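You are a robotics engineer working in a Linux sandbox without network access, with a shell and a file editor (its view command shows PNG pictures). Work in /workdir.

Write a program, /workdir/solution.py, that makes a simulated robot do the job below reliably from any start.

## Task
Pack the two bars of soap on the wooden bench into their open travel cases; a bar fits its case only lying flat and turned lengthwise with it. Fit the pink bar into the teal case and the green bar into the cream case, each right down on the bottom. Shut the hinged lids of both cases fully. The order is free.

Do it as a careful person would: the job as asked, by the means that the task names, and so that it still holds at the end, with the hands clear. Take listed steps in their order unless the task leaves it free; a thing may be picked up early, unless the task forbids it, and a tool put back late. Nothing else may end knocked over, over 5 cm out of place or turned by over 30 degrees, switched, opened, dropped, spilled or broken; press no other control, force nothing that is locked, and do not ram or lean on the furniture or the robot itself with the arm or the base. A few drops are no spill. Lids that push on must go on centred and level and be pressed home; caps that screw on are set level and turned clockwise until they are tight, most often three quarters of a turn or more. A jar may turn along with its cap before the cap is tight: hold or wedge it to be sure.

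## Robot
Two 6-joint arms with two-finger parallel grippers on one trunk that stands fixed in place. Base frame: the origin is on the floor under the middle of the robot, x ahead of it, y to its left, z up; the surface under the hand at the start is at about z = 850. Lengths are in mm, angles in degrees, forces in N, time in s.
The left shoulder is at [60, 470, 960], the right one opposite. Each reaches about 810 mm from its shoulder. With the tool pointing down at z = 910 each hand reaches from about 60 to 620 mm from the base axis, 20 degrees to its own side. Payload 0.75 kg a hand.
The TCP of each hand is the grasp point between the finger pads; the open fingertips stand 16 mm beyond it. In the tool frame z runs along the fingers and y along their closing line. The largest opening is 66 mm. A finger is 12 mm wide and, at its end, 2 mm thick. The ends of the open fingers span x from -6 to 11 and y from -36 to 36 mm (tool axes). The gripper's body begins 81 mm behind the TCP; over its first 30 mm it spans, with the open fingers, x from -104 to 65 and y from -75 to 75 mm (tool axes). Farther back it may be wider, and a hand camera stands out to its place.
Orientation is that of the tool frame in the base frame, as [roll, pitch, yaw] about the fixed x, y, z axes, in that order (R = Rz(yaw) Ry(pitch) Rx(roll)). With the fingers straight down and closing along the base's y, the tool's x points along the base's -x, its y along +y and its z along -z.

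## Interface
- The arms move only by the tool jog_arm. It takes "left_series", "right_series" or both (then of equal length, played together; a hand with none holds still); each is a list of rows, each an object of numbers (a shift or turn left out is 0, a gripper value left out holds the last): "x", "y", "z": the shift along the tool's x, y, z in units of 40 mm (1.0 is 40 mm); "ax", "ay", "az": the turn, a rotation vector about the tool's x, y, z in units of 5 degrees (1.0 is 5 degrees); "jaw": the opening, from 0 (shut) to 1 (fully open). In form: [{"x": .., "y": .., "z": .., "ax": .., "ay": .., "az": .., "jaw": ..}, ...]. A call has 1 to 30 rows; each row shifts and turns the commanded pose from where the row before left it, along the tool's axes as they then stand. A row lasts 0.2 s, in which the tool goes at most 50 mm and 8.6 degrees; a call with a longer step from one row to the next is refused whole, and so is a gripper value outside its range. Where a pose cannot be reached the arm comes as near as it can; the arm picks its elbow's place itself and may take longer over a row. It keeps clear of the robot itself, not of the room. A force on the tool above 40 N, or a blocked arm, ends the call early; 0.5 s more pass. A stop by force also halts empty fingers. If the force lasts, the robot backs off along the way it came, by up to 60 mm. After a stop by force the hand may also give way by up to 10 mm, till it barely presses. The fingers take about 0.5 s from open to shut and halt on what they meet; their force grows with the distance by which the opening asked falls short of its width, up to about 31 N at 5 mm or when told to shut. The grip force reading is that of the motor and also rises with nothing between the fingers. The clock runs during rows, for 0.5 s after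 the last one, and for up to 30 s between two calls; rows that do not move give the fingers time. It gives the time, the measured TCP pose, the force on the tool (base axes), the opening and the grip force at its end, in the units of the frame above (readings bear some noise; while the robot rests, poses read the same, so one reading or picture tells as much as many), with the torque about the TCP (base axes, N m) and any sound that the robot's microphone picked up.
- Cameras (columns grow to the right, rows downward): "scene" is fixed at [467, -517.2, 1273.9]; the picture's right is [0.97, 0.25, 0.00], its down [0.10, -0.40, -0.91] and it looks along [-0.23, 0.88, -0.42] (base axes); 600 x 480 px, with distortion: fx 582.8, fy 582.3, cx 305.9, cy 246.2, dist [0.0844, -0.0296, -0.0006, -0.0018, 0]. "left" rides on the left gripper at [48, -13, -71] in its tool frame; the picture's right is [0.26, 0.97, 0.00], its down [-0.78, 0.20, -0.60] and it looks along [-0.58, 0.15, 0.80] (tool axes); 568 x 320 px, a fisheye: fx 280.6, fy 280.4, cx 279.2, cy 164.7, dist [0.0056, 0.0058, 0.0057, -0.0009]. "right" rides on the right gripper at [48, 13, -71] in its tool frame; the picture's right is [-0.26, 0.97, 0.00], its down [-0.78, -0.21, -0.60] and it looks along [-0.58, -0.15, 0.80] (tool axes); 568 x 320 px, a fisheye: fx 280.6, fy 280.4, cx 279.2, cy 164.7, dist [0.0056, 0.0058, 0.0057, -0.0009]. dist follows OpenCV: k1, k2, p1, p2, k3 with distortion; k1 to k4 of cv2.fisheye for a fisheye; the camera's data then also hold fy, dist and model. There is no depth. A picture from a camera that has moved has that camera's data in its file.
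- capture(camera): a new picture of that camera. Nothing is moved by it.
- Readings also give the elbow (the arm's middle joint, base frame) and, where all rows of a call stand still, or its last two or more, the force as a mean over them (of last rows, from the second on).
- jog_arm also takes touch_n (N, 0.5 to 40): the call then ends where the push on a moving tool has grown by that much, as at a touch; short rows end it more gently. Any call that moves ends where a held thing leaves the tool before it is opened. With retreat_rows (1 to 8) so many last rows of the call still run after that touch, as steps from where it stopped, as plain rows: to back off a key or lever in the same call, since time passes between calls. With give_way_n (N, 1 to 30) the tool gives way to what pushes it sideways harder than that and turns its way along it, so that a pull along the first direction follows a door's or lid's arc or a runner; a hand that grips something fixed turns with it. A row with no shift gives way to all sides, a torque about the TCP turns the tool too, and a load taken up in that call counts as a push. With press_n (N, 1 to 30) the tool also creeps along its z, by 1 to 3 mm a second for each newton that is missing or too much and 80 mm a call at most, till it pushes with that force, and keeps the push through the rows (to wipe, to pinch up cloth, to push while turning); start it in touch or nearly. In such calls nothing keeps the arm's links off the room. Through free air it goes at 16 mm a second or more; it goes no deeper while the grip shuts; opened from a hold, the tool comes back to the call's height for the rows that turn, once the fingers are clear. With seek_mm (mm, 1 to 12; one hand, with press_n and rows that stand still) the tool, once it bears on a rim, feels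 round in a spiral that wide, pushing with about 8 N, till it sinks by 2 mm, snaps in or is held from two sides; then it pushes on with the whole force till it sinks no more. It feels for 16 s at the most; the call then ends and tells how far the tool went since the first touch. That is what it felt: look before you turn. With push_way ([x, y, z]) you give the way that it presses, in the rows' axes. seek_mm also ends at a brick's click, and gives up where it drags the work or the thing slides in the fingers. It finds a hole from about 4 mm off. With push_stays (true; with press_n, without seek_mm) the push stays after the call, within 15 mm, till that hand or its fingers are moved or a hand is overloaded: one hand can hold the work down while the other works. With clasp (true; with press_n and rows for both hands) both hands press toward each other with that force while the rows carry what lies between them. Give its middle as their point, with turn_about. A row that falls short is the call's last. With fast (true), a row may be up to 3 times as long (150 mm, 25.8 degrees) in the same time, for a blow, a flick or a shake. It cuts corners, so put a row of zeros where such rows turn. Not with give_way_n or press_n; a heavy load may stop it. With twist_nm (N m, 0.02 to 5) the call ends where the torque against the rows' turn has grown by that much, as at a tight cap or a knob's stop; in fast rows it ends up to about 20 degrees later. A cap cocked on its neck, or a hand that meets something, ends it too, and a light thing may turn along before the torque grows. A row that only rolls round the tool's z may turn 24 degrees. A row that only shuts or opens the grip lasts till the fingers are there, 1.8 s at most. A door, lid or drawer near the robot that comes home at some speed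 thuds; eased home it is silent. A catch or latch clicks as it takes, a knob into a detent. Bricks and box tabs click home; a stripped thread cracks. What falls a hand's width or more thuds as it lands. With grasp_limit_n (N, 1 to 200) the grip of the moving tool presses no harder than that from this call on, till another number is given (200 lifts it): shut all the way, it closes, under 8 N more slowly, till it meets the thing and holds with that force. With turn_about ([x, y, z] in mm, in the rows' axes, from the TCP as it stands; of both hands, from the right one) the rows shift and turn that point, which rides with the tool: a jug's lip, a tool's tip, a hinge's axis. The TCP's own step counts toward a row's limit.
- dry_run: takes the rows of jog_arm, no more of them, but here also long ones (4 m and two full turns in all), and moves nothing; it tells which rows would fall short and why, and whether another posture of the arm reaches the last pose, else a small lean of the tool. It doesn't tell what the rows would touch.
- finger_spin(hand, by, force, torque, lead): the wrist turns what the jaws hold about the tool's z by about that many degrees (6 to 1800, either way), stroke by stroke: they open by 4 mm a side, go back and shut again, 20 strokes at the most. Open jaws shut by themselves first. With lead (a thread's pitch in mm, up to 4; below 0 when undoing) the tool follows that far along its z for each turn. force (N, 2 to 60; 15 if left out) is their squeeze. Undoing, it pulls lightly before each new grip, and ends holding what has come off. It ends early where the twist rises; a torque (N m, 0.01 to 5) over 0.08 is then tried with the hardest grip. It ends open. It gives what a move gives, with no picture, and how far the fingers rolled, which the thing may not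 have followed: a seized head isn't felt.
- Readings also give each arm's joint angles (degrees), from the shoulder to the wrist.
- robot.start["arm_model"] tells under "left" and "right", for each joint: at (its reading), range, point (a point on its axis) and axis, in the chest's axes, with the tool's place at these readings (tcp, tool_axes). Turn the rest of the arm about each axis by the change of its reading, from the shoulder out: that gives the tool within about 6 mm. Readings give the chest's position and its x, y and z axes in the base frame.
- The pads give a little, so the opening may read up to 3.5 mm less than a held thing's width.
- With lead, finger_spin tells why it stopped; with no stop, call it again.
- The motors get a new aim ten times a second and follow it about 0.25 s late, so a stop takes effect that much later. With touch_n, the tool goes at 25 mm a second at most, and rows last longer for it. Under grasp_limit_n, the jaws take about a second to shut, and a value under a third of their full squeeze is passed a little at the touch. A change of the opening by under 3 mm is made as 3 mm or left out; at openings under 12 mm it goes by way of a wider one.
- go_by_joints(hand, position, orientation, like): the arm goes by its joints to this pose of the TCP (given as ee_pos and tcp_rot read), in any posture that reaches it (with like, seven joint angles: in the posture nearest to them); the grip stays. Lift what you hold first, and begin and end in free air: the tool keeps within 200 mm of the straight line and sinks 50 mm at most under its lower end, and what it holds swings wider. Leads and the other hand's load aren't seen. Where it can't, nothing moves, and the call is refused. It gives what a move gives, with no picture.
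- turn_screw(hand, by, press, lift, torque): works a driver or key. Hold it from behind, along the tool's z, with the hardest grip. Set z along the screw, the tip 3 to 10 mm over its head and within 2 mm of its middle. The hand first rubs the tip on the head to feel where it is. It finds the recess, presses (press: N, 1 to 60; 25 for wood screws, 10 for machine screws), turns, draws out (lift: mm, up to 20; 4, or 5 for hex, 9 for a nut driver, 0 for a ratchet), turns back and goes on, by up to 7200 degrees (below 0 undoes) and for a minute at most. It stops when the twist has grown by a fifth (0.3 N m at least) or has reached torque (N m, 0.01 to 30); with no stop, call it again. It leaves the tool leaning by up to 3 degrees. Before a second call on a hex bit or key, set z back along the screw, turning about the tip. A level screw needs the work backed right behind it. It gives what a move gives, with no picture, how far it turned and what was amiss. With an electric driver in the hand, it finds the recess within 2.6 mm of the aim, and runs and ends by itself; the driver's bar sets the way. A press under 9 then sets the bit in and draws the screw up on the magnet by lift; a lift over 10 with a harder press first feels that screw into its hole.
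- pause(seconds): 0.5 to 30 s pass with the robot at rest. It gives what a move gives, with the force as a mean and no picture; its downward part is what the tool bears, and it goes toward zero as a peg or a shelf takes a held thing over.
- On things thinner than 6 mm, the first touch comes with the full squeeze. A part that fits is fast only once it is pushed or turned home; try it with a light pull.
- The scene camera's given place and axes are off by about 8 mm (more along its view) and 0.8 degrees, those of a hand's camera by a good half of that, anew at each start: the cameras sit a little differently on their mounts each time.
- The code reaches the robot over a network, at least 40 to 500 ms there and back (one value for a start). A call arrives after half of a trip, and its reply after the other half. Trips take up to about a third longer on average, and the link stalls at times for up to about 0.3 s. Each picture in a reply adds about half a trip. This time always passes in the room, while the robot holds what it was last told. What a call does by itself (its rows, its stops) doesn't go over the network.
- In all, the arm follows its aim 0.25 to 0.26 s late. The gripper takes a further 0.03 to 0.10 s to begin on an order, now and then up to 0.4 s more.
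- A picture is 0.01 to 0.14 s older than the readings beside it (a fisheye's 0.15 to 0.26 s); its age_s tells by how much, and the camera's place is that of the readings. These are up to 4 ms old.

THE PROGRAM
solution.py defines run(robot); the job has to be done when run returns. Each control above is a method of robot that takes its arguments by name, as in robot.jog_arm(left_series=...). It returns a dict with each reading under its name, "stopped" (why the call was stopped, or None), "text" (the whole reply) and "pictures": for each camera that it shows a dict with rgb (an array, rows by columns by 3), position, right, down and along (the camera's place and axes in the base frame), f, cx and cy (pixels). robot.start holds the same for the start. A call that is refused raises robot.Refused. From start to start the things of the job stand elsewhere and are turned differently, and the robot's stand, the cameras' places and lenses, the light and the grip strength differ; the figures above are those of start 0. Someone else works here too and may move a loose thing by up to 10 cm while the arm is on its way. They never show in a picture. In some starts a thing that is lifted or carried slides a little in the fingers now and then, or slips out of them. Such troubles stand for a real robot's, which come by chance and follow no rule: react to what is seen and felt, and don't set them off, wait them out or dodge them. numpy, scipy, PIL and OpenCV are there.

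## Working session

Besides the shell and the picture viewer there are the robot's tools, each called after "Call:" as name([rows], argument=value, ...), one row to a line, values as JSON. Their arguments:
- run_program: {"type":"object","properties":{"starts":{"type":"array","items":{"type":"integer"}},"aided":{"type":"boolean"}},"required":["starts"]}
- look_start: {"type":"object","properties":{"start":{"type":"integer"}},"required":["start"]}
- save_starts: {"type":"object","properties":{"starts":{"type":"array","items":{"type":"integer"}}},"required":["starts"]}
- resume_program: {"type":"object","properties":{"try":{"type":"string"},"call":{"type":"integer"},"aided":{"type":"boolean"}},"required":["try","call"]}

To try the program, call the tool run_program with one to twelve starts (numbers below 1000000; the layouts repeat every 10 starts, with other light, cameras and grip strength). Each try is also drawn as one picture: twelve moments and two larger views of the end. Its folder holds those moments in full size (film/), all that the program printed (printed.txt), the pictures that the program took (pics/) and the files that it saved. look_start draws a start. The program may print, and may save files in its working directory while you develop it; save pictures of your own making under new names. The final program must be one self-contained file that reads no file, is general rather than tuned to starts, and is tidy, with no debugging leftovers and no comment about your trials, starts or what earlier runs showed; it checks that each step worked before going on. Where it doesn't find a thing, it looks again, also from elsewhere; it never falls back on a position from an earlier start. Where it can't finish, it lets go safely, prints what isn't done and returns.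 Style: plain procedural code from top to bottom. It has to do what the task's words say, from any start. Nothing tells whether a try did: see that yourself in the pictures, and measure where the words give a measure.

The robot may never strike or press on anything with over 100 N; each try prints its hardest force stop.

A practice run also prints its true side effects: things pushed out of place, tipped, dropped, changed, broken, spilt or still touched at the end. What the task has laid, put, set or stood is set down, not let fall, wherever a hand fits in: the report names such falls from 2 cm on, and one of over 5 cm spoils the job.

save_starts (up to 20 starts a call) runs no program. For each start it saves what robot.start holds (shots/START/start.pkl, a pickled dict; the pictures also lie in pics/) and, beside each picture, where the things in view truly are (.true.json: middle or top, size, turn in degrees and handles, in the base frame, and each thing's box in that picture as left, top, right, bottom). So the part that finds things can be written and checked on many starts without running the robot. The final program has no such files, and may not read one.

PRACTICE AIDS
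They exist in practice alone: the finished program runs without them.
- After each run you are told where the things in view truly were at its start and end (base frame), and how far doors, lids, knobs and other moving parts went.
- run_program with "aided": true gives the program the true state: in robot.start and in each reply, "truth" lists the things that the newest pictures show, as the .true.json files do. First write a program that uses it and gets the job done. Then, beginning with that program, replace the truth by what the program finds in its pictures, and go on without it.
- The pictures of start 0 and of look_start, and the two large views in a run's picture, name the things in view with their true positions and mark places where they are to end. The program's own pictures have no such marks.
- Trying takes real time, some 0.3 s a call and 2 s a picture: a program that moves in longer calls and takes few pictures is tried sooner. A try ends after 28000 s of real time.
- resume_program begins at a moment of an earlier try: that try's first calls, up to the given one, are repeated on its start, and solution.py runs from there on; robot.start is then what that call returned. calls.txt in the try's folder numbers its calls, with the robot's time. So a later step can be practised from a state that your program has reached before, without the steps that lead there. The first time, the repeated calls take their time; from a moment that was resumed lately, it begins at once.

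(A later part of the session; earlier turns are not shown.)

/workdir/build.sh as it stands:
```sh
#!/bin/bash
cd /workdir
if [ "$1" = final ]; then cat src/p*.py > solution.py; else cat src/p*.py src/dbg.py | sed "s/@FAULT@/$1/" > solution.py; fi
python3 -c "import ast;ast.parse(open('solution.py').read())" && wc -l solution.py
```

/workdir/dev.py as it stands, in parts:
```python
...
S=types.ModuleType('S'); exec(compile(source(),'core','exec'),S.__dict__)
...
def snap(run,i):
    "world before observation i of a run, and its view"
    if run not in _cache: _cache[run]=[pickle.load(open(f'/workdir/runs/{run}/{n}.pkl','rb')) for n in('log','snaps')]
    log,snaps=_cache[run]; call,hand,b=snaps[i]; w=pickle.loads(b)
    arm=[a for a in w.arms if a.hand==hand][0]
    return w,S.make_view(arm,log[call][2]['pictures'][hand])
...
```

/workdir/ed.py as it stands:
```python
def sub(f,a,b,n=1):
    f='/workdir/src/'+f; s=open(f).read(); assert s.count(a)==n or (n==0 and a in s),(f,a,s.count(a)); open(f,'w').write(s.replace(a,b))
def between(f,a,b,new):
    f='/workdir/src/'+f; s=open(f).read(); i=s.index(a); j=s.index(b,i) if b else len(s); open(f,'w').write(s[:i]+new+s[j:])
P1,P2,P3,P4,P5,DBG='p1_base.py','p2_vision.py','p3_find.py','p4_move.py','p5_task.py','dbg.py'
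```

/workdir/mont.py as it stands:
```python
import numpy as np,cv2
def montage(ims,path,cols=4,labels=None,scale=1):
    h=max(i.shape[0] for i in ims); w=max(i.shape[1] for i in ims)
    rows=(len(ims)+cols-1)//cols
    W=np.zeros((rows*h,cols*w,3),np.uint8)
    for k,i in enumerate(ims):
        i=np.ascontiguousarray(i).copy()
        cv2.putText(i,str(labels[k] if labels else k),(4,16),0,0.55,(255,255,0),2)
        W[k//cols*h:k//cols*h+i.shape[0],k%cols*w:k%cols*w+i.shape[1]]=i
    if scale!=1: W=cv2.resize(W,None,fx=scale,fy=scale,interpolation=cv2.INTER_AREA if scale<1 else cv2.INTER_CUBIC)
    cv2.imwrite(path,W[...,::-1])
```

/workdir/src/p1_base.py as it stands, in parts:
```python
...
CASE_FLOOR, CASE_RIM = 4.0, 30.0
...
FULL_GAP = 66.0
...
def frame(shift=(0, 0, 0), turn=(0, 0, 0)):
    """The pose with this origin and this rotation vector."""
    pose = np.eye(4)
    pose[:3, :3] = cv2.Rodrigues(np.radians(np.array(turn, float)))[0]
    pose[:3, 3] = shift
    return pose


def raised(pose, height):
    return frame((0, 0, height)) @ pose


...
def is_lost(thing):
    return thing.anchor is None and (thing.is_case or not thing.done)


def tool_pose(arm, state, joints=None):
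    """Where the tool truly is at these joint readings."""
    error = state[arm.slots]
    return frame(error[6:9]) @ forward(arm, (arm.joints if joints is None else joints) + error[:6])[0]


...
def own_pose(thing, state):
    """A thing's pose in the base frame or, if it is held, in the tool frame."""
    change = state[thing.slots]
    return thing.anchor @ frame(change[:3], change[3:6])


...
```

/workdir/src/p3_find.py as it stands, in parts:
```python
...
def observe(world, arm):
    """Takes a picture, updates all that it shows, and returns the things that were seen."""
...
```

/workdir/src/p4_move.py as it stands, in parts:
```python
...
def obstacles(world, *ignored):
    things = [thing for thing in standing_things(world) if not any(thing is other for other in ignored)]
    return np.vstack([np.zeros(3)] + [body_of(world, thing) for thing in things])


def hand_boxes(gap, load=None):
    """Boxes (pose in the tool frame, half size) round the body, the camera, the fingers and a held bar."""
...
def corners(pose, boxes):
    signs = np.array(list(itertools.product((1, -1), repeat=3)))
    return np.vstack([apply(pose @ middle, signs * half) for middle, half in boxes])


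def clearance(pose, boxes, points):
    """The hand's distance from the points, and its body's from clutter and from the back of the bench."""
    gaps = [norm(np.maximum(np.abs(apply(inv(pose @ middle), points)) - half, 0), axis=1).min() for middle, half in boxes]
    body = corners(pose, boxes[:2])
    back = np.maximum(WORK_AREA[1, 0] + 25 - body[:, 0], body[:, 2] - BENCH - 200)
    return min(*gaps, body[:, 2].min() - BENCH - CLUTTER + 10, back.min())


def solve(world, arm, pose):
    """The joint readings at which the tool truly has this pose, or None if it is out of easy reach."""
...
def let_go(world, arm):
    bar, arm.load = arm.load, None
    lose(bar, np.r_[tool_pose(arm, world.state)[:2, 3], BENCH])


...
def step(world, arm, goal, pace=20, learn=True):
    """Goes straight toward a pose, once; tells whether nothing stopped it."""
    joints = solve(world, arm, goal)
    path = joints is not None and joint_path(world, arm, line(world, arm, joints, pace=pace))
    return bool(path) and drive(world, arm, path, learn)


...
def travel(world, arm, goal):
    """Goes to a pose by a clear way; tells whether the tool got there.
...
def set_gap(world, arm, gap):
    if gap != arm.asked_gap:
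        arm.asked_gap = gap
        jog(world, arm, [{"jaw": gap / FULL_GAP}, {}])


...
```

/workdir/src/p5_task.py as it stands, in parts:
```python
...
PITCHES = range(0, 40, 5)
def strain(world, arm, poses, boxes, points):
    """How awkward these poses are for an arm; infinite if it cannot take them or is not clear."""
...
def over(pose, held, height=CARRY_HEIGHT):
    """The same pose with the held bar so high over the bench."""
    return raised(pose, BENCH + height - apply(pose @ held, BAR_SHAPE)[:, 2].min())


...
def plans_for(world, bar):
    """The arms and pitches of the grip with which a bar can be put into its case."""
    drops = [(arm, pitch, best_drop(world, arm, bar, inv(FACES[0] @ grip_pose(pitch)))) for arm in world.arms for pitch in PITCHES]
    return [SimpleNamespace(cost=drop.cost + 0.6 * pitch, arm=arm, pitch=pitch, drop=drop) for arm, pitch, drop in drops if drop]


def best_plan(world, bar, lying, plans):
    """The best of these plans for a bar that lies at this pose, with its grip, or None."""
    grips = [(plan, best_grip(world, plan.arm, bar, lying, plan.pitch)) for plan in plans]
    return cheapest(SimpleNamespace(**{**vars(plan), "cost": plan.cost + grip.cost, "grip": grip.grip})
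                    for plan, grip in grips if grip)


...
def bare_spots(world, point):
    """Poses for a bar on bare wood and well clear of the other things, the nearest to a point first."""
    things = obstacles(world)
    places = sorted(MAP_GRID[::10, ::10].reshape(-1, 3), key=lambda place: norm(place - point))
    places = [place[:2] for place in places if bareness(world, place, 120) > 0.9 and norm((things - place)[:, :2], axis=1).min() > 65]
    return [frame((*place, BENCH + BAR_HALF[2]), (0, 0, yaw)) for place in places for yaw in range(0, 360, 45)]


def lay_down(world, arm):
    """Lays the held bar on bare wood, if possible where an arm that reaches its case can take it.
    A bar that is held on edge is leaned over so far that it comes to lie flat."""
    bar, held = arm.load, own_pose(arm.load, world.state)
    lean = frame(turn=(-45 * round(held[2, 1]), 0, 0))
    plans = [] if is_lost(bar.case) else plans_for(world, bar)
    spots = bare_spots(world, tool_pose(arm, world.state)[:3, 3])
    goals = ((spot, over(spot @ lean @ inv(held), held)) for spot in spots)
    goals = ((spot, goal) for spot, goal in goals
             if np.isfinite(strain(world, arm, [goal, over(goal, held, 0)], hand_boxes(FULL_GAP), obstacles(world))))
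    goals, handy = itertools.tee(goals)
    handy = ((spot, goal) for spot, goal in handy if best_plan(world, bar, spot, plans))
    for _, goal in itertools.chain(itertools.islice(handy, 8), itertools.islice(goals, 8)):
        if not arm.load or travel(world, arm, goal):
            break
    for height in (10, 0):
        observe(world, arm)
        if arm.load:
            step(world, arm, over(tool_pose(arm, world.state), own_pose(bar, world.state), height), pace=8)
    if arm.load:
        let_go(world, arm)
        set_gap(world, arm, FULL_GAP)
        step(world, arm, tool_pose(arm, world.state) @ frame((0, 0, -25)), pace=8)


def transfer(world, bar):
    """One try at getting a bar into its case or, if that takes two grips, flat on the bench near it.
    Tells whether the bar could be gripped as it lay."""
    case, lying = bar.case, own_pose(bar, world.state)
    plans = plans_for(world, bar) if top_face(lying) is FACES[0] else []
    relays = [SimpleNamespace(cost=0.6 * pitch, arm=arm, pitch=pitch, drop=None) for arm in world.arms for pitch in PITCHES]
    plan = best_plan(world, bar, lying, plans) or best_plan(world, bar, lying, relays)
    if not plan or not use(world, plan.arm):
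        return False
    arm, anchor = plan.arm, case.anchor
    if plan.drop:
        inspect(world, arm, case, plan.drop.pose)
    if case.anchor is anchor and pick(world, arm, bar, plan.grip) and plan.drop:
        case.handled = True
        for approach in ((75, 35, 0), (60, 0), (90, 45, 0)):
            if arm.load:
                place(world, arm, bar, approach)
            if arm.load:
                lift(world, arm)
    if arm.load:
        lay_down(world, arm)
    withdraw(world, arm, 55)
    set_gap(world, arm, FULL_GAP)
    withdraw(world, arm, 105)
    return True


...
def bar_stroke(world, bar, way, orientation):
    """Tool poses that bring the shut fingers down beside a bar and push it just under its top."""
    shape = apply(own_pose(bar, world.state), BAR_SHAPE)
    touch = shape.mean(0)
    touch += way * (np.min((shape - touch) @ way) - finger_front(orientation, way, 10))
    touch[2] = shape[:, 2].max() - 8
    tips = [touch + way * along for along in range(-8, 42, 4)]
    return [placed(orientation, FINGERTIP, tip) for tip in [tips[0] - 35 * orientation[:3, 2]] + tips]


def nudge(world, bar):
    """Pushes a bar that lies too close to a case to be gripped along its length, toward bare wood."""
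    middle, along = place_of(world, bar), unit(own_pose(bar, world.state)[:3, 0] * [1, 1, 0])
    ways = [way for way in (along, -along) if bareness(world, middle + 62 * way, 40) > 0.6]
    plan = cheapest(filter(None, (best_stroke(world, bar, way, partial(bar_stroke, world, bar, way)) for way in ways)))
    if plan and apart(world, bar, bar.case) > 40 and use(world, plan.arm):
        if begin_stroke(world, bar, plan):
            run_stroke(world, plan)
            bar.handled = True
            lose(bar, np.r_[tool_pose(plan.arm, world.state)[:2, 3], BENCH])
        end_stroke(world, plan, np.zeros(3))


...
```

Call:
run_program(starts=[30,32,33,34,35,36], aided=true)

```text
start 30: the program ran to its end; ended at 335 s after 195 calls; force stops 0; side effects: none; picture: runs/016_start30/film.png
truly, at the start (base frame, mm): soap bar middle [371.0, 390.0, 863.0], turned -125.0 degrees; soap case top [422.0, 261.0, 854.0], turned -87.0 degrees; soap case lid middle [476.0, 264.0, 905.0], turned to 125.3 degrees (shut 0.0, open 130.0); soap bar middle [338.0, -53.0, 863.0], turned 29.0 degrees; soap case top [401.0, 53.0, 854.0], turned 32.0 degrees; soap case lid middle [372.0, 98.0, 905.0], turned to 125.3 degrees (shut 0.0, open 130.0); soap case middle [401.0, 53.0, 865.0], turned 32.0 degrees; soap case middle [422.0, 261.0, 865.0], turned -87.0 degrees; vitamin tablet middle [534.0, 262.0, 857.0], turned -90.0 degrees; vitamin tablet middle [534.0, 242.0, 857.0], turned -90.0 degrees; tablet dish middle [545.0, 242.0, 857.0], turned -90.0 degrees; vitamin tablet middle [556.0, 262.0, 857.0], turned -90.0 degrees; vitamin tablet middle [556.0, 242.0, 857.0], turned -90.0 degrees; vitamin tablet middle [556.0, 222.0, 857.0], turned -90.0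 degrees; sponge middle [560.0, -210.0, 866.0]; crusher lever middle [655.0, -50.0, 968.0], turned to 85.0 degrees (shut 0.0, open 85.0)
truly, at the end (base frame, mm): soap bar middle [422.0, 261.0, 867.0], turned 93.0 degrees; soap case top [422.0, 261.0, 854.0], turned -87.0 degrees; soap case lid middle [422.0, 261.0, 884.0], turned to 0.0 degrees (shut 0.0, open 130.0); soap bar middle [400.0, 56.0, 867.0], turned -147.0 degrees; soap case top [401.0, 56.0, 854.0], turned 34.0 degrees; soap case lid middle [401.0, 56.0, 884.0], turned to -0.0 degrees (shut 0.0, open 130.0); soap case middle [422.0, 261.0, 865.0], turned -87.0 degrees; rinse cup middle [560.0, -410.0, 893.0], turned -90.0 degrees; nail brush middle [560.0, -300.0, 867.0], turned 5.0 degrees; vitamin tablet middle [534.0, 262.0, 857.0], turned -90.0 degrees; vitamin tablet middle [534.0, 242.0, 857.0], turned -90.0 degrees; vitamin tablet middle [556.0, 262.0, 857.0], turned -90.0 degrees; tablet dish middle [545.0, 242.0, 857.0], turned -90.0 degrees; vitamin tablet middle [534.0, 222.0, 857.0], turned -90.0 degrees; vitamin tablet middle [556.0, 242.0, 857.0], turned -90.0 degrees; vitamin tablet middle [556.0, 222.0, 857.0], turned -90.0 degrees
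truly, parts that move: soap case lid turns from 0 (shut) to 130 (open) degrees: 125.3 at the start, 0 to 125.4 on the way, 0 at the end; soap case lid turns from 0 (shut) to 130 (open) degrees: 125.3 at the start, 125.3 to 125.3 on the way, 125.3 at the end; crusher lever turns from 0 (shut) to 85 (open) degrees: 85 at the start, 85 to 85 on the way, 85 at the end; yellow monday lid turns from 0 (shut) to 115 (open) degrees: -0 at the start, -0 to -0 on the way, -0 at the end; yellow tuesday lid turns from 0 (shut) to 115 (open) degrees: -0 at the start, -0 to -0 on the way, -0 at the end; yellow wednesday lid turns from 0 (shut) to 115 (open) degrees: -0 at the start, -0 to -0 on the way, -0 at the end; first aid drawer slides from 0 (shut) to 328 (open) mm: 0 at the start, 0 to 0 on the way, 0 at the end; yellow sunday lid turns from 0 (shut) to 115 (open) degrees: -0 at the start, -0 to -0 on the way, -0 at the end
cpu 33 calls 195 clock 335.0

start 32: the program ran to its end; ended at 839 s after 524 calls; force stops 0; side effects: none; picture: runs/016_start32/film.png
truly, at the start (base frame, mm): soap bar middle [294.0, 272.0, 863.0], turned 84.0 degrees; soap case top [331.0, 71.0, 854.0], turned 102.0 degrees; soap case lid middle [278.0, 60.0, 905.0], turned to 125.3 degrees (shut 0.0, open 130.0); soap bar middle [312.0, -135.0, 863.0], turned 110.0 degrees; soap case top [415.0, -100.0, 854.0], turned -3.0 degrees; soap case lid middle [417.0, -46.0, 905.0], turned to 125.3 degrees (shut 0.0, open 130.0); soap case middle [415.0, -100.0, 865.0], turned -3.0 degrees; soap case middle [331.0, 71.0, 865.0], turned 102.0 degrees; vitamin tablet middle [421.0, 110.0, 857.0], turned -90.0 degrees; vitamin tablet middle [421.0, 130.0, 857.0], turned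 -90.0 degrees; vitamin tablet middle [421.0, 150.0, 857.0], turned -90.0 degrees; tablet dish middle [432.0, 130.0, 857.0], turned -90.0 degrees; vitamin tablet middle [443.0, 110.0, 857.0], turned -90.0 degrees; vitamin tablet middle [443.0, 130.0, 857.0], turned -90.0 degrees; vitamin tablet middle [443.0, 150.0, 857.0], turned -90.0 degrees; yellow sunday lid middle [520.0, 10.0, 872.0], turned to -0.0 degrees (shut 0.0, open 115.0)
truly, at the end (base frame, mm): soap bar middle [381.0, 68.0, 863.0], turned 106.0 degrees; soap case top [303.0, 66.0, 854.0], turned 109.0 degrees; soap case lid middle [252.0, 49.0, 905.0], turned to 125.4 degrees (shut 0.0, open 130.0); soap case top [415.0, -97.0, 854.0], turned 0.0 degrees; soap case lid middle [415.0, -98.0, 884.0], turned to -0.0 degrees (shut 0.0, open 130.0); rinse cup middle [560.0, -460.0, 893.0], turned -90.0 degrees; rechargeable battery middle [531.0, 535.0, 861.0], turned 180.0 degrees; rechargeable battery middle [552.0, 535.0, 861.0], turned 180.0 degrees; nail brush middle [560.0, -350.0, 867.0], turned 5.0 degrees; cell dish middle [562.0, 535.0, 858.0], turned -90.0 degrees; rechargeable battery middle [573.0, 535.0, 861.0], turned 180.0 degrees; rechargeable battery middle [594.0, 535.0, 861.0], turned 180.0 degrees; sponge middle [560.0, -260.0, 866.0]; vitamin tablet middle [423.0, 151.0, 857.0], turned -89.0 degrees; yellow monday lid middle [520.0, 190.0, 872.0], turned to -0.0 degrees (shut 0.0, open 115.0); vitamin tablet middle [444.0, 151.0, 857.0], turned -89.0 degrees
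truly, parts that move: soap case lid turns from 0 (shut) to 130 (open) degrees: 125.3 at the start, 125.3 to 125.3 on the way, 125.3 at the end; soap case lid turns from 0 (shut) to 130 (open) degrees: 125.3 at the start, 125.3 to 125.3 on the way, 125.3 at the end; yellow sunday lid turns from 0 (shut) to 115 (open) degrees: -0 at the start, -0 to -0 on the way, -0 at the end; yellow saturday lid turns from 0 (shut) to 115 (open) degrees: -0 at the start, -0 to -0 on the way, -0 at the end; yellow friday lid turns from 0 (shut) to 115 (open) degrees: -0 at the start, -0 to -0 on the way, -0 at the end; yellow monday lid turns from 0 (shut) to 115 (open) degrees: -0 at the start, -0 to -0 on the way, -0 at the end; yellow thursday lid turns from 0 (shut) to 115 (open) degrees: -0 at the start, -0 to -0 on the way, -0 at the end; yellow wednesday lid turns from 0 (shut) to 115 (open) degrees: -0 at the start, -0 to -0 on the way, -0 at the end
STOPPED #175 stopped in row 6 (left hand): the held thing left the tool; the commanded pose is now the measured one
Not done: the pink bar is not in the teal case.
Not done: the teal case is not shut.
cpu 161 calls 524 clock 838.7

start 33: the program ran to its end; ended at 330 s after 197 calls; force stops 3, the hardest at 40 N; side effects: none; picture: runs/016_start33/film.png
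truly, at the start (base frame, mm): soap bar middle [412.0, 328.0, 863.0], turned 24.0 degrees; soap case top [462.0, 124.0, 854.0], turned -50.0 degrees; soap case lid middle [503.0, 159.0, 905.0], turned to 125.3 degrees (shut 0.0, open 130.0); soap bar middle [303.0, -192.0, 863.0], turned -97.0 degrees; soap case top [438.0, -16.0, 854.0], turned 43.0 degrees; soap case lid middle [401.0, 23.0, 905.0], turned to 125.3 degrees (shut 0.0, open 130.0); soap case middle [462.0, 124.0, 865.0], turned -50.0 degrees; soap case middle [438.0, -16.0, 865.0], turned 43.0 degrees; vitamin tablet middle [569.0, 160.0, 857.0], turned -90.0 degrees; vitamin tablet middle [569.0, 180.0, 857.0], turned -90.0 degrees; vitamin tablet middle [569.0, 200.0, 857.0], turned -90.0 degrees; tablet dish middle [580.0, 180.0, 857.0], turned -90.0 degrees; vitamin tablet middle [591.0, 160.0, 857.0], turned -90.0 degrees; vitamin tablet middle [591.0, 180.0, 857.0], turned -90.0 degrees; vitamin tablet middle [591.0, 200.0, 857.0], turned -90.0 degrees; sponge middle [560.0, -210.0, 866.0]
truly, at the end (base frame, mm): soap bar middle [602.0, 34.0, 863.0], turned -54.0 degrees; soap case top [462.0, 125.0, 854.0], turned -49.0 degrees; soap case lid middle [502.0, 159.0, 905.0], turned to 125.5 degrees (shut 0.0, open 130.0); soap bar middle [426.0, -6.0, 867.0], turned -136.0 degrees; soap case top [427.0, -5.0, 854.0], turned 47.0 degrees; soap case lid middle [428.0, -6.0, 884.0], turned to -0.0 degrees (shut 0.0, open 130.0); rinse cup middle [560.0, -410.0, 893.0], turned -90.0 degrees; rechargeable battery middle [531.0, 585.0, 861.0], turned 180.0 degrees; rechargeable battery middle [552.0, 585.0, 861.0], turned 180.0 degrees; nail brush middle [560.0, -300.0, 867.0], turned 5.0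 degrees; cell dish middle [562.0, 585.0, 858.0], turned -90.0 degrees; rechargeable battery middle [573.0, 585.0, 861.0], turned 180.0 degrees; rechargeable battery middle [594.0, 585.0, 861.0], turned 180.0 degrees; sponge middle [560.0, -210.0, 866.0]; soap case middle [462.0, 125.0, 865.0], turned -49.0 degrees; vitamin tablet middle [569.0, 200.0, 857.0], turned -90.0 degrees
truly, parts that move: soap case lid turns from 0 (shut) to 130 (open) degrees: 125.3 at the start, 125.3 to 125.3 on the way, 125.3 at the end; soap case lid turns from 0 (shut) to 130 (open) degrees: 125.3 at the start, 125.3 to 125.3 on the way, 125.3 at the end; crusher lever turns from 0 (shut) to 85 (open) degrees: 85 at the start, 85 to 85 on the way, 85 at the end; yellow wednesday lid turns from 0 (shut) to 115 (open) degrees: -0 at the start, -0 to -0 on the way, -0 at the end; yellow monday lid turns from 0 (shut) to 115 (open) degrees: -0 at the start, -0 to -0 on the way, -0 at the end; yellow tuesday lid turns from 0 (shut) to 115 (open) degrees: -0 at the start, -0 to -0 on the way, -0 at the end; yellow saturday lid turns from 0 (shut) to 115 (open) degrees: -0 at the start, -0 to -0 on the way, -0 at the end; soap case lid turns from 0 (shut) to 130 (open) degrees: 125.5 at the start, 125.5 to 125.5 on the way, 125.5 at the end
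STOPPED #33 stopped in row 5 (left hand): the force on the tool passed its limit at 40 N (the readings are from after the stop); the commanded pose is now the measured one
STOPPED #56 stopped in row 8 (left hand): the force on the tool passed its limit at 40 N (the readings are from after the stop); the commanded pose is now the measured one
STOPPED #62 stopped in row 7 (left hand): the force on the tool passed its limit at 40 N (the readings are from after the stop); the commanded pose is now the measured one
Not done: the pink bar is not in the teal case.
Not done: the teal case is not shut.
cpu 41 calls 197 clock 329.9

start 34: the program ran to its end; ended at 305 s after 180 calls; force stops 0; side effects: none; picture: runs/016_start34/film.png
truly, at the start (base frame, mm): soap bar middle [346.0, 415.0, 863.0], turned 139.0 degrees; soap case top [405.0, 205.0, 854.0], turned 122.0 degrees; soap case lid middle [359.0, 176.0, 905.0], turned to 125.3 degrees (shut 0.0, open 130.0); soap bar middle [316.0, -129.0, 863.0], turned 87.0 degrees; soap case top [391.0, 5.0, 854.0], turned 179.0 degrees; soap case lid middle [390.0, -49.0, 905.0], turned to 125.3 degrees (shut 0.0, open 130.0); soap case middle [391.0, 5.0, 865.0], turned 179.0 degrees; soap case middle [405.0, 205.0, 865.0], turned 122.0 degrees; vitamin tablet middle [534.0, 202.0, 857.0], turned -90.0 degrees; vitamin tablet middle [534.0, 182.0, 857.0], turned -90.0 degrees; vitamin tablet middle [534.0, 162.0, 857.0], turned -90.0 degrees; tablet dish middle [545.0, 182.0, 857.0], turned -90.0 degrees; vitamin tablet middle [556.0, 202.0, 857.0], turned -90.0 degrees; vitamin tablet middle [556.0, 182.0, 857.0], turned -90.0 degrees; vitamin tablet middle [556.0, 162.0, 857.0], turned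 -90.0 degrees; crusher lever middle [655.0, -100.0, 968.0], turned to 85.0 degrees (shut 0.0, open 85.0)
truly, at the end (base frame, mm): soap case top [407.0, 203.0, 854.0], turned 121.0 degrees; soap case lid middle [407.0, 203.0, 884.0], turned to -0.0 degrees (shut 0.0, open 130.0); soap case top [391.0, 5.0, 854.0], turned 179.0 degrees; soap case lid middle [391.0, 5.0, 884.0], turned to -0.0 degrees (shut 0.0, open 130.0); rinse cup middle [560.0, -460.0, 893.0], turned -90.0 degrees; rechargeable battery middle [531.0, 535.0, 861.0], turned 180.0 degrees; nail brush middle [560.0, -350.0, 867.0], turned 5.0 degrees; rechargeable battery middle [552.0, 535.0, 861.0], turned 180.0 degrees; soap case middle [407.0, 203.0, 865.0], turned 121.0 degrees; cell dish middle [562.0, 535.0, 858.0], turned -90.0 degrees; rechargeable battery middle [573.0, 535.0, 861.0], turned 180.0 degrees; sponge middle [560.0, -260.0, 866.0]; rechargeable battery middle [594.0, 535.0, 861.0], turned 180.0 degrees; measuring jug middle [571.0, 701.0, 913.0], turned -30.0 degrees; vitamin tablet middle [534.0, 202.0, 857.0], turned -90.0 degrees; vitamin tablet middle [534.0, 182.0, 857.0], turned -90.0 degrees
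truly, parts that move: soap case lid turns from 0 (shut) to 130 (open) degrees: 125.3 at the start, 125.3 to 125.3 on the way, 125.3 at the end; soap case lid turns from 0 (shut) to 130 (open) degrees: 125.3 at the start, -0 to 125.8 on the way, -0 at the end; crusher lever turns from 0 (shut) to 85 (open) degrees: 85 at the start, 85 to 85 on the way, 85 at the end; yellow tuesday lid turns from 0 (shut) to 115 (open) degrees: -0 at the start, -0 to -0 on the way, -0 at the end; yellow monday lid turns from 0 (shut) to 115 (open) degrees: -0 at the start, -0 to -0 on the way, -0 at the end; soap case lid turns from 0 (shut) to 130 (open) degrees: 126.2 at the start, 126.2 to 126.2 on the way, 126.2 at the end; yellow thursday lid turns from 0 (shut) to 115 (open) degrees: -0 at the start, -0 to -0 on the way, -0 at the end; soap case lid turns from 0 (shut) to 130 (open) degrees: 81.2 at the start, -0 to 81.2 on the way, -0 at the end
cpu 24 calls 180 clock 304.5

start 35: the program ran to its end; ended at 1391 s after 629 calls; force stops 0; side effects: soap case was pushed out of place; picture: runs/016_start35/film.png
truly, at the start (base frame, mm): soap bar middle [390.0, 311.0, 863.0], turned -154.0 degrees; soap case top [535.0, 209.0, 854.0], turned 7.0 degrees; soap case lid middle [528.0, 262.0, 905.0], turned to 125.3 degrees (shut 0.0, open 130.0); soap bar middle [450.0, -44.0, 863.0], turned 157.0 degrees; soap case top [481.0, 82.0, 854.0], turned -129.0 degrees; soap case lid middle [523.0, 48.0, 905.0], turned to 125.3 degrees (shut 0.0, open 130.0); soap case middle [535.0, 209.0, 865.0], turned 7.0 degrees; vitamin tablet middle [584.0, 279.0, 857.0], turned -90.0 degrees; vitamin tablet middle [584.0, 299.0, 857.0], turned -90.0 degrees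; vitamin tablet middle [584.0, 319.0, 857.0], turned -90.0 degrees; soap case middle [481.0, 82.0, 865.0], turned -129.0 degrees; tablet dish middle [595.0, 299.0, 857.0], turned -90.0 degrees; vitamin tablet middle [606.0, 279.0, 857.0], turned -90.0 degrees; vitamin tablet middle [606.0, 299.0, 857.0], turned -90.0 degrees; vitamin tablet middle [606.0, 319.0, 857.0], turned -90.0 degrees; yellow thursday lid middle [683.0, 269.0, 872.0], turned to -0.0 degrees (shut 0.0, open 115.0)
truly, at the end (base frame, mm): soap bar middle [610.0, 141.0, 875.0], turned 11.0 degrees; soap case top [533.0, 237.0, 870.0], turned -29.0 degrees; soap case lid middle [569.0, 301.0, 883.0], turned to 130.0 degrees (shut 0.0, open 130.0); soap bar middle [495.0, 69.0, 867.0], turned -124.0 degrees; soap case top [492.0, 70.0, 854.0], turned -125.0 degrees; soap case lid middle [492.0, 70.0, 884.0], turned to -0.0 degrees (shut 0.0, open 130.0); rechargeable battery middle [581.0, 535.0, 861.0], turned 180.0 degrees; rinse cup middle [610.0, -460.0, 893.0], turned -90.0 degrees; soap case middle [536.0, 242.0, 880.0], turned -29.0 degrees; rechargeable battery middle [602.0, 535.0, 861.0], turned 180.0 degrees; nail brush middle [610.0, -350.0, 867.0], turned 5.0 degrees; cell dish middle [612.0, 535.0, 858.0], turned -90.0 degrees; vitamin tablet middle [584.0, 280.0, 857.0], turned -90.0 degrees; rechargeable battery middle [623.0, 535.0, 861.0], turned 180.0 degrees; vitamin tablet middle [607.0, 320.0, 857.0], turned -90.0 degrees; tablet dish middle [596.0, 300.0, 857.0], turned -90.0 degrees
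truly, parts that move: soap case lid turns from 0 (shut) to 130 (open) degrees: 125.3 at the start, 125.3 to 125.3 on the way, 125.3 at the end; soap case lid turns from 0 (shut) to 130 (open) degrees: 125.3 at the start, 125.3 to 125.3 on the way, 125.3 at the end; yellow thursday lid turns from 0 (shut) to 115 (open) degrees: -0 at the start, -0 to -0 on the way, -0 at the end; yellow friday lid turns from 0 (shut) to 115 (open) degrees: -0 at the start, -0 to -0 on the way, -0 at the end; first aid drawer slides from 0 (shut) to 328 (open) mm: 0 at the start, 0 to 0 on the way, 0 at the end; yellow saturday lid turns from 0 (shut) to 115 (open) degrees: -0 at the start, -0 to -0 on the way, -0 at the end; yellow sunday lid turns from 0 (shut) to 115 (open) degrees: -0 at the start, -0 to -0 on the way, -0 at the end; soap case lid turns from 0 (shut) to 130 (open) degrees: 127.3 at the start, 127.3 to 127.3 on the way, 127.3 at the end
Not done: the pink bar is not in the teal case.
Not done: the teal case is not shut.
cpu 301 calls 629 clock 1391.2

start 36: the program ran to its end; ended at 238 s after 144 calls; force stops 0; side effects: none; picture: runs/016_start36/film.png
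truly, at the start (base frame, mm): soap bar middle [345.0, 292.0, 863.0], turned 134.0 degrees; soap case top [460.0, 42.0, 854.0], turned 88.0 degrees; soap case lid middle [406.0, 44.0, 905.0], turned to 125.3 degrees (shut 0.0, open 130.0); soap bar middle [313.0, -197.0, 863.0], turned 56.0 degrees; soap case top [433.0, -107.0, 854.0], turned -83.0 degrees; soap case lid middle [486.0, -101.0, 905.0], turned to 125.3 degrees (shut 0.0, open 130.0); soap case middle [433.0, -107.0, 865.0], turned -83.0 degrees; soap case middle [460.0, 42.0, 865.0], turned 88.0 degrees; sponge middle [560.0, -260.0, 866.0]; vitamin tablet middle [534.0, 99.0, 857.0], turned -90.0 degrees; vitamin tablet middle [534.0, 79.0, 857.0], turned -90.0 degrees; vitamin tablet middle [534.0, 59.0, 857.0], turned -90.0 degrees; tablet dish middle [545.0, 79.0, 857.0], turned -90.0 degrees; vitamin tablet middle [556.0, 99.0, 857.0], turned -90.0 degrees; vitamin tablet middle [556.0, 79.0, 857.0], turned -90.0 degrees; nail brush middle [560.0, -350.0, 867.0], turned 5.0 degrees
truly, at the end (base frame, mm): soap case top [458.0, 42.0, 854.0], turned 88.0 degrees; soap case lid middle [458.0, 42.0, 884.0], turned to -0.0 degrees (shut 0.0, open 130.0); soap bar middle [436.0, -102.0, 867.0], turned 91.0 degrees; soap case top [435.0, -104.0, 854.0], turned -84.0 degrees; soap case lid middle [435.0, -104.0, 884.0], turned to -0.0 degrees (shut 0.0, open 130.0); rinse cup middle [560.0, -460.0, 893.0], turned -90.0 degrees; nail brush middle [560.0, -350.0, 867.0], turned 5.0 degrees; sponge middle [560.0, -260.0, 866.0]; soap case middle [435.0, -104.0, 865.0], turned -84.0 degrees
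truly, parts that move: soap case lid turns from 0 (shut) to 130 (open) degrees: 125.3 at the start, 124.5 to 125.3 on the way, 124.5 at the end; soap case lid turns from 0 (shut) to 130 (open) degrees: 125.3 at the start, 125.3 to 125.3 on the way, 125.3 at the end; crusher lever turns from 0 (shut) to 85 (open) degrees: 85 at the start, 85 to 85 on the way, 85 at the end; yellow sunday lid turns from 0 (shut) to 115 (open) degrees: -0 at the start, -0 to -0 on the way, -0 at the end; yellow saturday lid turns from 0 (shut) to 115 (open) degrees: -0 at the start, -0 to -0 on the way, -0 at the end; yellow tuesday lid turns from 0 (shut) to 115 (open) degrees: -0 at the start, -0 to -0 on the way, -0 at the end; yellow wednesday lid turns from 0 (shut) to 115 (open) degrees: -0 at the start, -0 to -0 on the way, -0 at the end; soap case lid turns from 0 (shut) to 130 (open) degrees: 124.8 at the start, 124.8 to 124.8 on the way, 124.8 at the end
cpu 21 calls 144 clock 238.4
```

```bash
cd /workdir; for r in 32 33 35; do echo == $r; grep -E "FAULT|SEATED|^nudge|^transfer|= transfer F|STOPPED|= pick| pick |lay_down l|lay_down r|^shut|= begin|= locate F" runs/016_start$r/trace.txt | sed -E 's/ +/ /g' | cut -c1-80 | head -${N:-34}; done
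```

```text
== 32
transfer pink bar
 pick left pink bar [-3.5 0. 14.7]y-0
 = pick True
 FAULT drop [ -6.6 -36.2 0. ] (0, 0, -5.753973978128507)
SEATED False [ -6.6 -60.1 25.1] [89.5 -0.1 3.8]
transfer pink bar
 pick left pink bar [-3.5 26.7 0. ]y-0
 = pick True
 lay_down left
SEATED False [ -6.3 -60.9 25.4] [89.6 0.2 3.3]
transfer pink bar
 pick left pink bar [-3.5 26.7 0. ]y-0
 = pick True
 lay_down left
SEATED False [ -7.6 -60.3 25.4] [89.8 -0. 2.7]
transfer pink bar
 pick left pink bar [-3.5 26.7 0. ]y-0
 = pick True
 lay_down left
SEATED False [ -8.3 -61.7 25.5] [89.5 0.3 2.8]
transfer pink bar
 pick left pink bar [-3.5 26.7 0. ]y-0
 = pick True
 lay_down left
SEATED False [ -9.4 -59.7 25.5] [89.6 0. 3.1]
transfer pink bar
 pick left pink bar [-3.5 26.7 0. ]y-0
 = pick True
 lay_down left
SEATED False [-11.1 -58.9 25.5] [89.5 0.2 2.8]
transfer pink bar
 pick left pink bar [-3.5 26.7 0. ]y-0
 STOPPED #175 stopped in row 6 (left hand): the held thing left the tool; the co
 = pick False
== 33
transfer pink bar
 pick left pink bar [-3.5 0. 14.7]y-0
 = pick True
 FAULT drop [ 46.7 -14.1 0. ] (0, 0, 2.197445442955485)
 STOPPED #33 stopped in row 5 (left hand): the force on the tool passed its limi
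SEATED False [159.1 47.2 12.5] [ 0.2 -0.1 5.1]
transfer pink bar
= transfer False
nudge pink bar
SEATED False [159.6 47.4 12.9] [-0.1 -0.1 5.1]
transfer pink bar
= transfer False
nudge pink bar
SEATED False [159.8 47.4 13. ] [-0.3 -0.1 5.2]
transfer pink bar
= transfer False
nudge pink bar
SEATED False [159.8 47.4 13.2] [-0.3 -0.1 5.1]
transfer pink bar
= transfer False
nudge pink bar
 STOPPED #56 stopped in row 8 (left hand): the force on the tool passed its limi
SEATED False [159.9 47.3 13.3] [-0.3 -0.1 5.2]
transfer pink bar
= transfer False
nudge pink bar
 STOPPED #62 stopped in row 7 (left hand): the force on the tool passed its limi
SEATED False [159.9 47.3 13.3] [-0.3 -0.1 5.2]
transfer pink bar
= transfer False
nudge pink bar
SEATED False [159.9 47.3 13.3] [-0.3 -0.1 5.2]
transfer pink bar
= transfer False
== 35
transfer pink bar
 pick left pink bar [-3.5 0. 14.7]y-0
 = pick True
 FAULT drop [ -4.2 -39.2 0. ] (0, 0, 1.1037042367917884)
SEATED False [ -7.5 -60.7 24.5] [89.5 -0.5 4.8]
transfer pink bar
 pick left pink bar [ 0.5 27.9 0. ]y-170
 = pick True
 lay_down left
 = locate False
 = locate False
= locate False
transfer green bar
 pick left green bar [-3.9 0. 16.8]y180
 = pick True
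 FAULT drop [ -4.3 -23.1 0. ] (0, 0, 13.486438692092673)
SEATED False [ -6.2 -62.8 11.9] [-0.8 0.3 -3.6]
transfer green bar
= transfer False
nudge green bar
 = begin_stroke True
SEATED False [-45. -73.4 13.1] [ 0.8 -0.2 -11.7]
transfer green bar
= transfer False
nudge green bar
 = begin_stroke True
SEATED False [-81. -81. 12.7] [ 0.1 -0.1 -12.2]
transfer green bar
 pick left green bar [29.4 -0. 16.6]y-0
 = pick False
SEATED False [-81.2 -80.4 12.4] [ 0.3 -0.3 -11.9]
transfer green bar
 pick left green bar [27.9 -0. 16.4]y-0
 = pick True
```

```bash
cd /workdir && grep -m1 -A16 "lay_down left" runs/016_start32/trace.txt | sed -E 's/ +/ /g' | cut -c1-190; echo; grep -m1 -B12 -A22 "lay_down left" runs/016_start35/trace.txt | sed -E 's/ +/ /g' | cut -c1-190; echo; grep -m1 -A8 FAULT runs/016_start33/trace.txt | sed -E 's/ +/ /g' | cut -c1-190
```

```text
 lay_down left
 obs19 #52 pink 0.64/1.00/0.1 | teal 0.25/0.70/5.0 | cream 0.67/0.47/4.4! | no cream held [-0.2 -0.2 8.5] [-88.8 1.2 -0.2] gap 25.5 lid125.6 
 step [378.4 76.3 910.4]y109 -> True miss [-0. 0.3 -1.1] F [ 1.7 -3.6 4.5] #53
 obs20 #54 pink 0.64/0.97/0.4 | teal 0.18/0.65/1.1 | cream 0.29/0.47/2.2! | no cream held [-0. -0.1 8.2] [-89.2 0.7 -0.3] gap 25.5 lid125.6 
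 step [378.6 76.7 899.9]y108 -> True miss [-0. 0.1 2. ] F [ 6.8 -8.4 12.3] #55
 set_gap left 66.0 -> None gap 65.5
 step [378.6 76.5 925.5]y108 -> True miss [1. 0.5 2. ] F [ 1.3 0.8 -7.6] #57
 = lay_down None
 set_gap left 66.0 -> None gap 65.5
 step [379.6 77.1 971.7]y108 -> True miss [0. 0.5 0.7] F [-1.4 0.9 -8.7] #58
= transfer True
look_over pink bar
 locate [teal case,pink bar]
 travel [ 317.3 121.7 1018.5]y129 -> True miss [0.5 0. 0.8] F [ 12.6 -16.7 3.3] #59
 obs21 #60 teal 0.67/0.99/1.8 | cream 1.00/0.80/2.0 | FOUND pink [376.5 79.5 876.5]y108 [89.4 -0.4] lid125.5 lid125.6 BAR [376.5 79.5 876.5] y108 [89.4 -0.4] true [384.0, 80.0, 875.0] y109.0
 = locate True
 travel [338.6 87.1 974.3]y154 -> True miss [-0.2 0.1 -0.3] F [-10.4 13.6 -3. ] #61

 step [532.3 156.3 915. ]y-167 -> True miss [0.5 0.5 0.6] F [ 23.8 -16.2 2.5] #46
 obs16 #47 teal 0.47/0.81/1.0 | cream 0.12/0.92/1.6 | pink 0.70/1.00/1.3 lid125.7 lid124.7 BAR [531.5 156.1 875.3] y13 [89.9 -0. ] true [535.0, 150.0, 875.0] y12.0 
 step [532. 156.3 903.2]y-167 -> True miss [-0. 0.1 -3.6] F [ 4. -3.1 5.8] #48
 step [532. 156.3 903.2]y-167 -> True miss [ 0.7 -1. 4.4] F [ 5.6 -3.3 -5.5] #49
 step [532. 156.3 903.2]y-167 -> True miss [-2.4 1. -2.7] F [ 5.3 -3.4 6.1] #50
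 step [532. 156.3 903.2]y-167 -> True miss [-0.3 0.1 -1.8] F [-21.4 15.7 -3.7] #51
 set_gap left 0 -> None gap 25.2
 lift left
 step [518. 170.6 946.2]y-167 -> True miss [ 1.6 0.5 -1.1] F [ 21.4 -16.4 -0.7] #53
 = lift True
 obs17 #54 pink 0.61/0.97/0.2 | teal 0.47/0.94/1.7 | cream 0.23/1.00/1.5 held [ 2.2 -0. 8.8] [-79.9 10.1 -0.3] gap 25.2 lid125.7 lid124.7 
 = pick True
 lay_down left
 obs18 #55 pink 0.61/0.97/0.0 | teal 0.46/0.99/2.7 | cream 0.23/0.96/1.4 held [ 2.2 -0.1 8.8] [-79.8 10.2 -0.3] gap 25.2 lid125.7 lid124.8 
 step [519.4 171.2 911.3]y-167 -> True miss [ 1. -11.2 17.8] F [ 11. -12.7 19.8] #56
 obs19 #57 pink 0.62/0.98/0.9 | teal 0.39/0.19/3.9! | no teal | cream 0.22/0.87/3.4 held [2.1 0.1 8.6] [-80.5 9.5 0.1] gap 25.5 lid124.7 
 step [520.7 161.2 901.8]y-168 -> True miss [ 0.5 4.7 -0.2] F [ 9.9 -9.8 18.5] #58
 set_gap left 66.0 -> None gap 65.5
 step [516.7 165.1 926.6]y-168 -> True miss [ 2. -1. 2.3] F [-0.1 1.4 -8.5] #60
 = lay_down None
 set_gap left 66.0 -> None gap 65.5
 step [518.6 164.2 972.1]y-167 -> True miss [-0.5 -0.1 1.4] F [-0.4 1.1 -9.2] #61
= transfer True
look_over pink bar
 locate [teal case,pink bar]
 travel [ 449.4 190.1 1018.5]y147 -> True miss [ 0.8 2.8 -3.2] F [ 17.5 -15.2 4.8] #62
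 obs20 #63 teal 0.77/0.08/1.7! | no teal | green 0.21/1.00/0.9! | cream 0.57/0.97/3.1 | FOUND pink [522.8 166.1 874.5]y12 [89.3 0.2] lid124.7 BAR [522.8 166.1 874.5] y12 [89.3 0.2] true [524
 travel [ 293.5 449.7 1096.7]y175 -> True miss [-0.3 -0.3 0. ] F [10.8 -2.2 6.7] #64
 travel [ 244.7 -351.2 1115.9]y-156 -> True miss [-1.4 -3.1 -0.9] F [ -6.5 -5.6 -11.6] #65
 obs21 #66 no teal TRUE lid130.0 lid125.3 [539.0, 235.0, 883.0] y-5
 travel [ 261.3 -215.8 1115.9]y-134 -> True miss [-0.8 0.4 -0.9] F [ -7.1 -10.8 -9.9] #67
 obs22 #68 green 1.00/1.00/0.3 | cream 0.89/0.96/1.7 | pink 0.71/1.00/0.9! | no pink | no teal lid124.7 TRUE lid130.0 lid125.3 [539.0, 235.0, 883.0] y-5
 travel [ 275.4 -84.8 1115.9]y-123 -> True miss [ 1.2 1.1 -2.6] F [-4.4 -9.8 -4.5] #69
 obs23 #70 green 0.93/1.00/0.2 | cream 0.94/0.99/3.1 | pink 0.79/1.00/1.1 | no teal lid124.7 BAR [521.5 165.5 875.8] y12 [89.3 0.2] true [524.0, 158.0, 875.0] y12.0 
 travel [ 293.5 -449.7 1096.7]y-175 -> True miss [-0.9 -1.6 0.7] F [11. 1.5 7.5] #71

 FAULT drop [ 46.7 -14.1 0. ] (0, 0, 2.197445442955485)
 obs9 #28 pink 0.71/0.99/0.7 | teal 0.32/0.98/0.9 | cream 0.42/0.68/1.5 held [ 0.3 0.1 -2.3] [ 0.5 -0.4 -0.3] gap 49.4 lid125.0 lid125.5 
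 place left pink bar [75,35,0]
 = place None
 set_gap left 66.0 -> None gap 65.7
 anchor_aim left -> None gap 65.7
 STOPPED #33 stopped in row 5 (left hand): the force on the tool passed its limit at 40 N (the readings are from after the stop); the commanded pose is now the measured one
 step [466.9 88.8 971.8]y132 -> False miss [-0.4 0.5 3.8] F [-19.8 20. -9.5] #33
= transfer True
```

```bash
cd /workdir && cat > a13.py <<'E'
from dev import *
for run,i in (('016_start32',19),('016_start35',18)):
    w,v=snap(run,i); arm=v.arm; bar=arm.load; held=S.own_pose(bar,w.state)
    spots=S.bare_spots(w,S.tool_pose(arm,w.state)[:3,3]); print(len(spots), w.bare.mean())
    for lean in (45,50,55):
      for gap in (66,50):
        L=S.frame(turn=(-lean*round(held[2,1]),0,0)); bx=S.hand_boxes(gap); n=0
        for sp in spots[:80]:
            g=S.over(sp@L@np.linalg.inv(held),held,0)
            n+=np.isfinite(S.strain(w,arm,[g,S.raised(g,45)],bx,S.obstacles(w)))
        print(lean,gap,n,'low finger %.1f body %.1f'%(S.corners(g,bx[2:])[:,2].min()-850,S.corners(g,bx[:2])[:,2].min()-850),g[2,2], sum(S.solve(w,arm,S.over(sp@L@np.linalg.inv(held),held,0)) is not None for sp in spots[:80]))
E
python3 a13.py
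```

```text
752 0.69573116
45 66 0 low finger 1.8 body 43.0 -0.7085387900915371 63
45 50 55 low finger 7.5 body 43.0 -0.7085387900915371 63
50 66 59 low finger 5.5 body 54.7 -0.7673257010394271 67
50 50 59 low finger 10.6 body 54.7 -0.7673257010394271 67
55 66 65 low finger 9.1 body 66.0 -0.8202728000784808 76
55 50 66 low finger 13.7 body 66.0 -0.8202728000784808 76
624 0.6739328
45 66 0 low finger 1.4 body 36.9 -0.699983759899918 57
45 50 24 low finger 7.0 body 36.9 -0.699983759899918 57
50 66 31 low finger 5.1 body 48.1 -0.7576512422771957 53
50 50 31 low finger 10.2 body 48.1 -0.7576512422771957 53
55 66 41 low finger 8.7 body 58.5 -0.8095525412184158 60
55 50 42 low finger 13.3 body 58.5 -0.8095525412184158 60
```

```bash
cd /workdir && cat > e3.py <<'E'
from ed import *
between(P5,'def lay_down(','def transfer(','''def lay_down(world, arm):
    """Lays the held bar on bare wood, if possible where an arm that reaches its case can take it.
    A bar that is held on edge is leaned over so far that it comes to lie flat."""
    bar, held = arm.load, own_pose(arm.load, world.state)
    lean, gap = frame(turn=(-50 * round(held[2, 1]), 0, 0)), min(arm.load_width + 16, FULL_GAP)
    boxes, points, plans = hand_boxes(gap), obstacles(world), [] if is_lost(bar.case) else plans_for(world, bar)
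    goals = ((spot, over(spot @ lean @ inv(held), held)) for spot in bare_spots(world, tool_pose(arm, world.state)[:3, 3]))
    goals = ((spot, goal) for spot, goal in goals if strain(world, arm, [goal, over(goal, held, 0)], boxes, points) < 15)
    goals, handy = itertools.tee(goals)
    handy = ((spot, goal) for spot, goal in handy if best_plan(world, bar, spot, plans))
    for _, goal in itertools.chain(itertools.islice(handy, 8), itertools.islice(goals, 8)):
        if not arm.load or travel(world, arm, goal):
            break
    for height in (10, 0):
        observe(world, arm)
        if arm.load:
            here, held = tool_pose(arm, world.state), own_pose(bar, world.state)
            over_case = clearance(over(here, held, 0), hand_boxes(arm.gap, held), obstacles(world)) < 1
            step(world, arm, over(here, held, height + CASE_RIM * over_case), pace=8)
    if arm.load:
        let_go(world, arm)
        set_gap(world, arm, gap)
        step(world, arm, tool_pose(arm, world.state) @ frame((0, 0, -25)), pace=8)


''')
sub(P5,"range(-8, 42, 4)","range(-8, 56, 4)")
sub(P5,"middle + 62 * way","middle + 70 * way")
sub(P5,"drop=None) for arm in world.arms for pitch in PITCHES]","drop=None) for arm in world.arms for pitch in range(0, 55, 5)]")
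E
python3 e3.py && ./build.sh drop
```

```text
1467 solution.py
```

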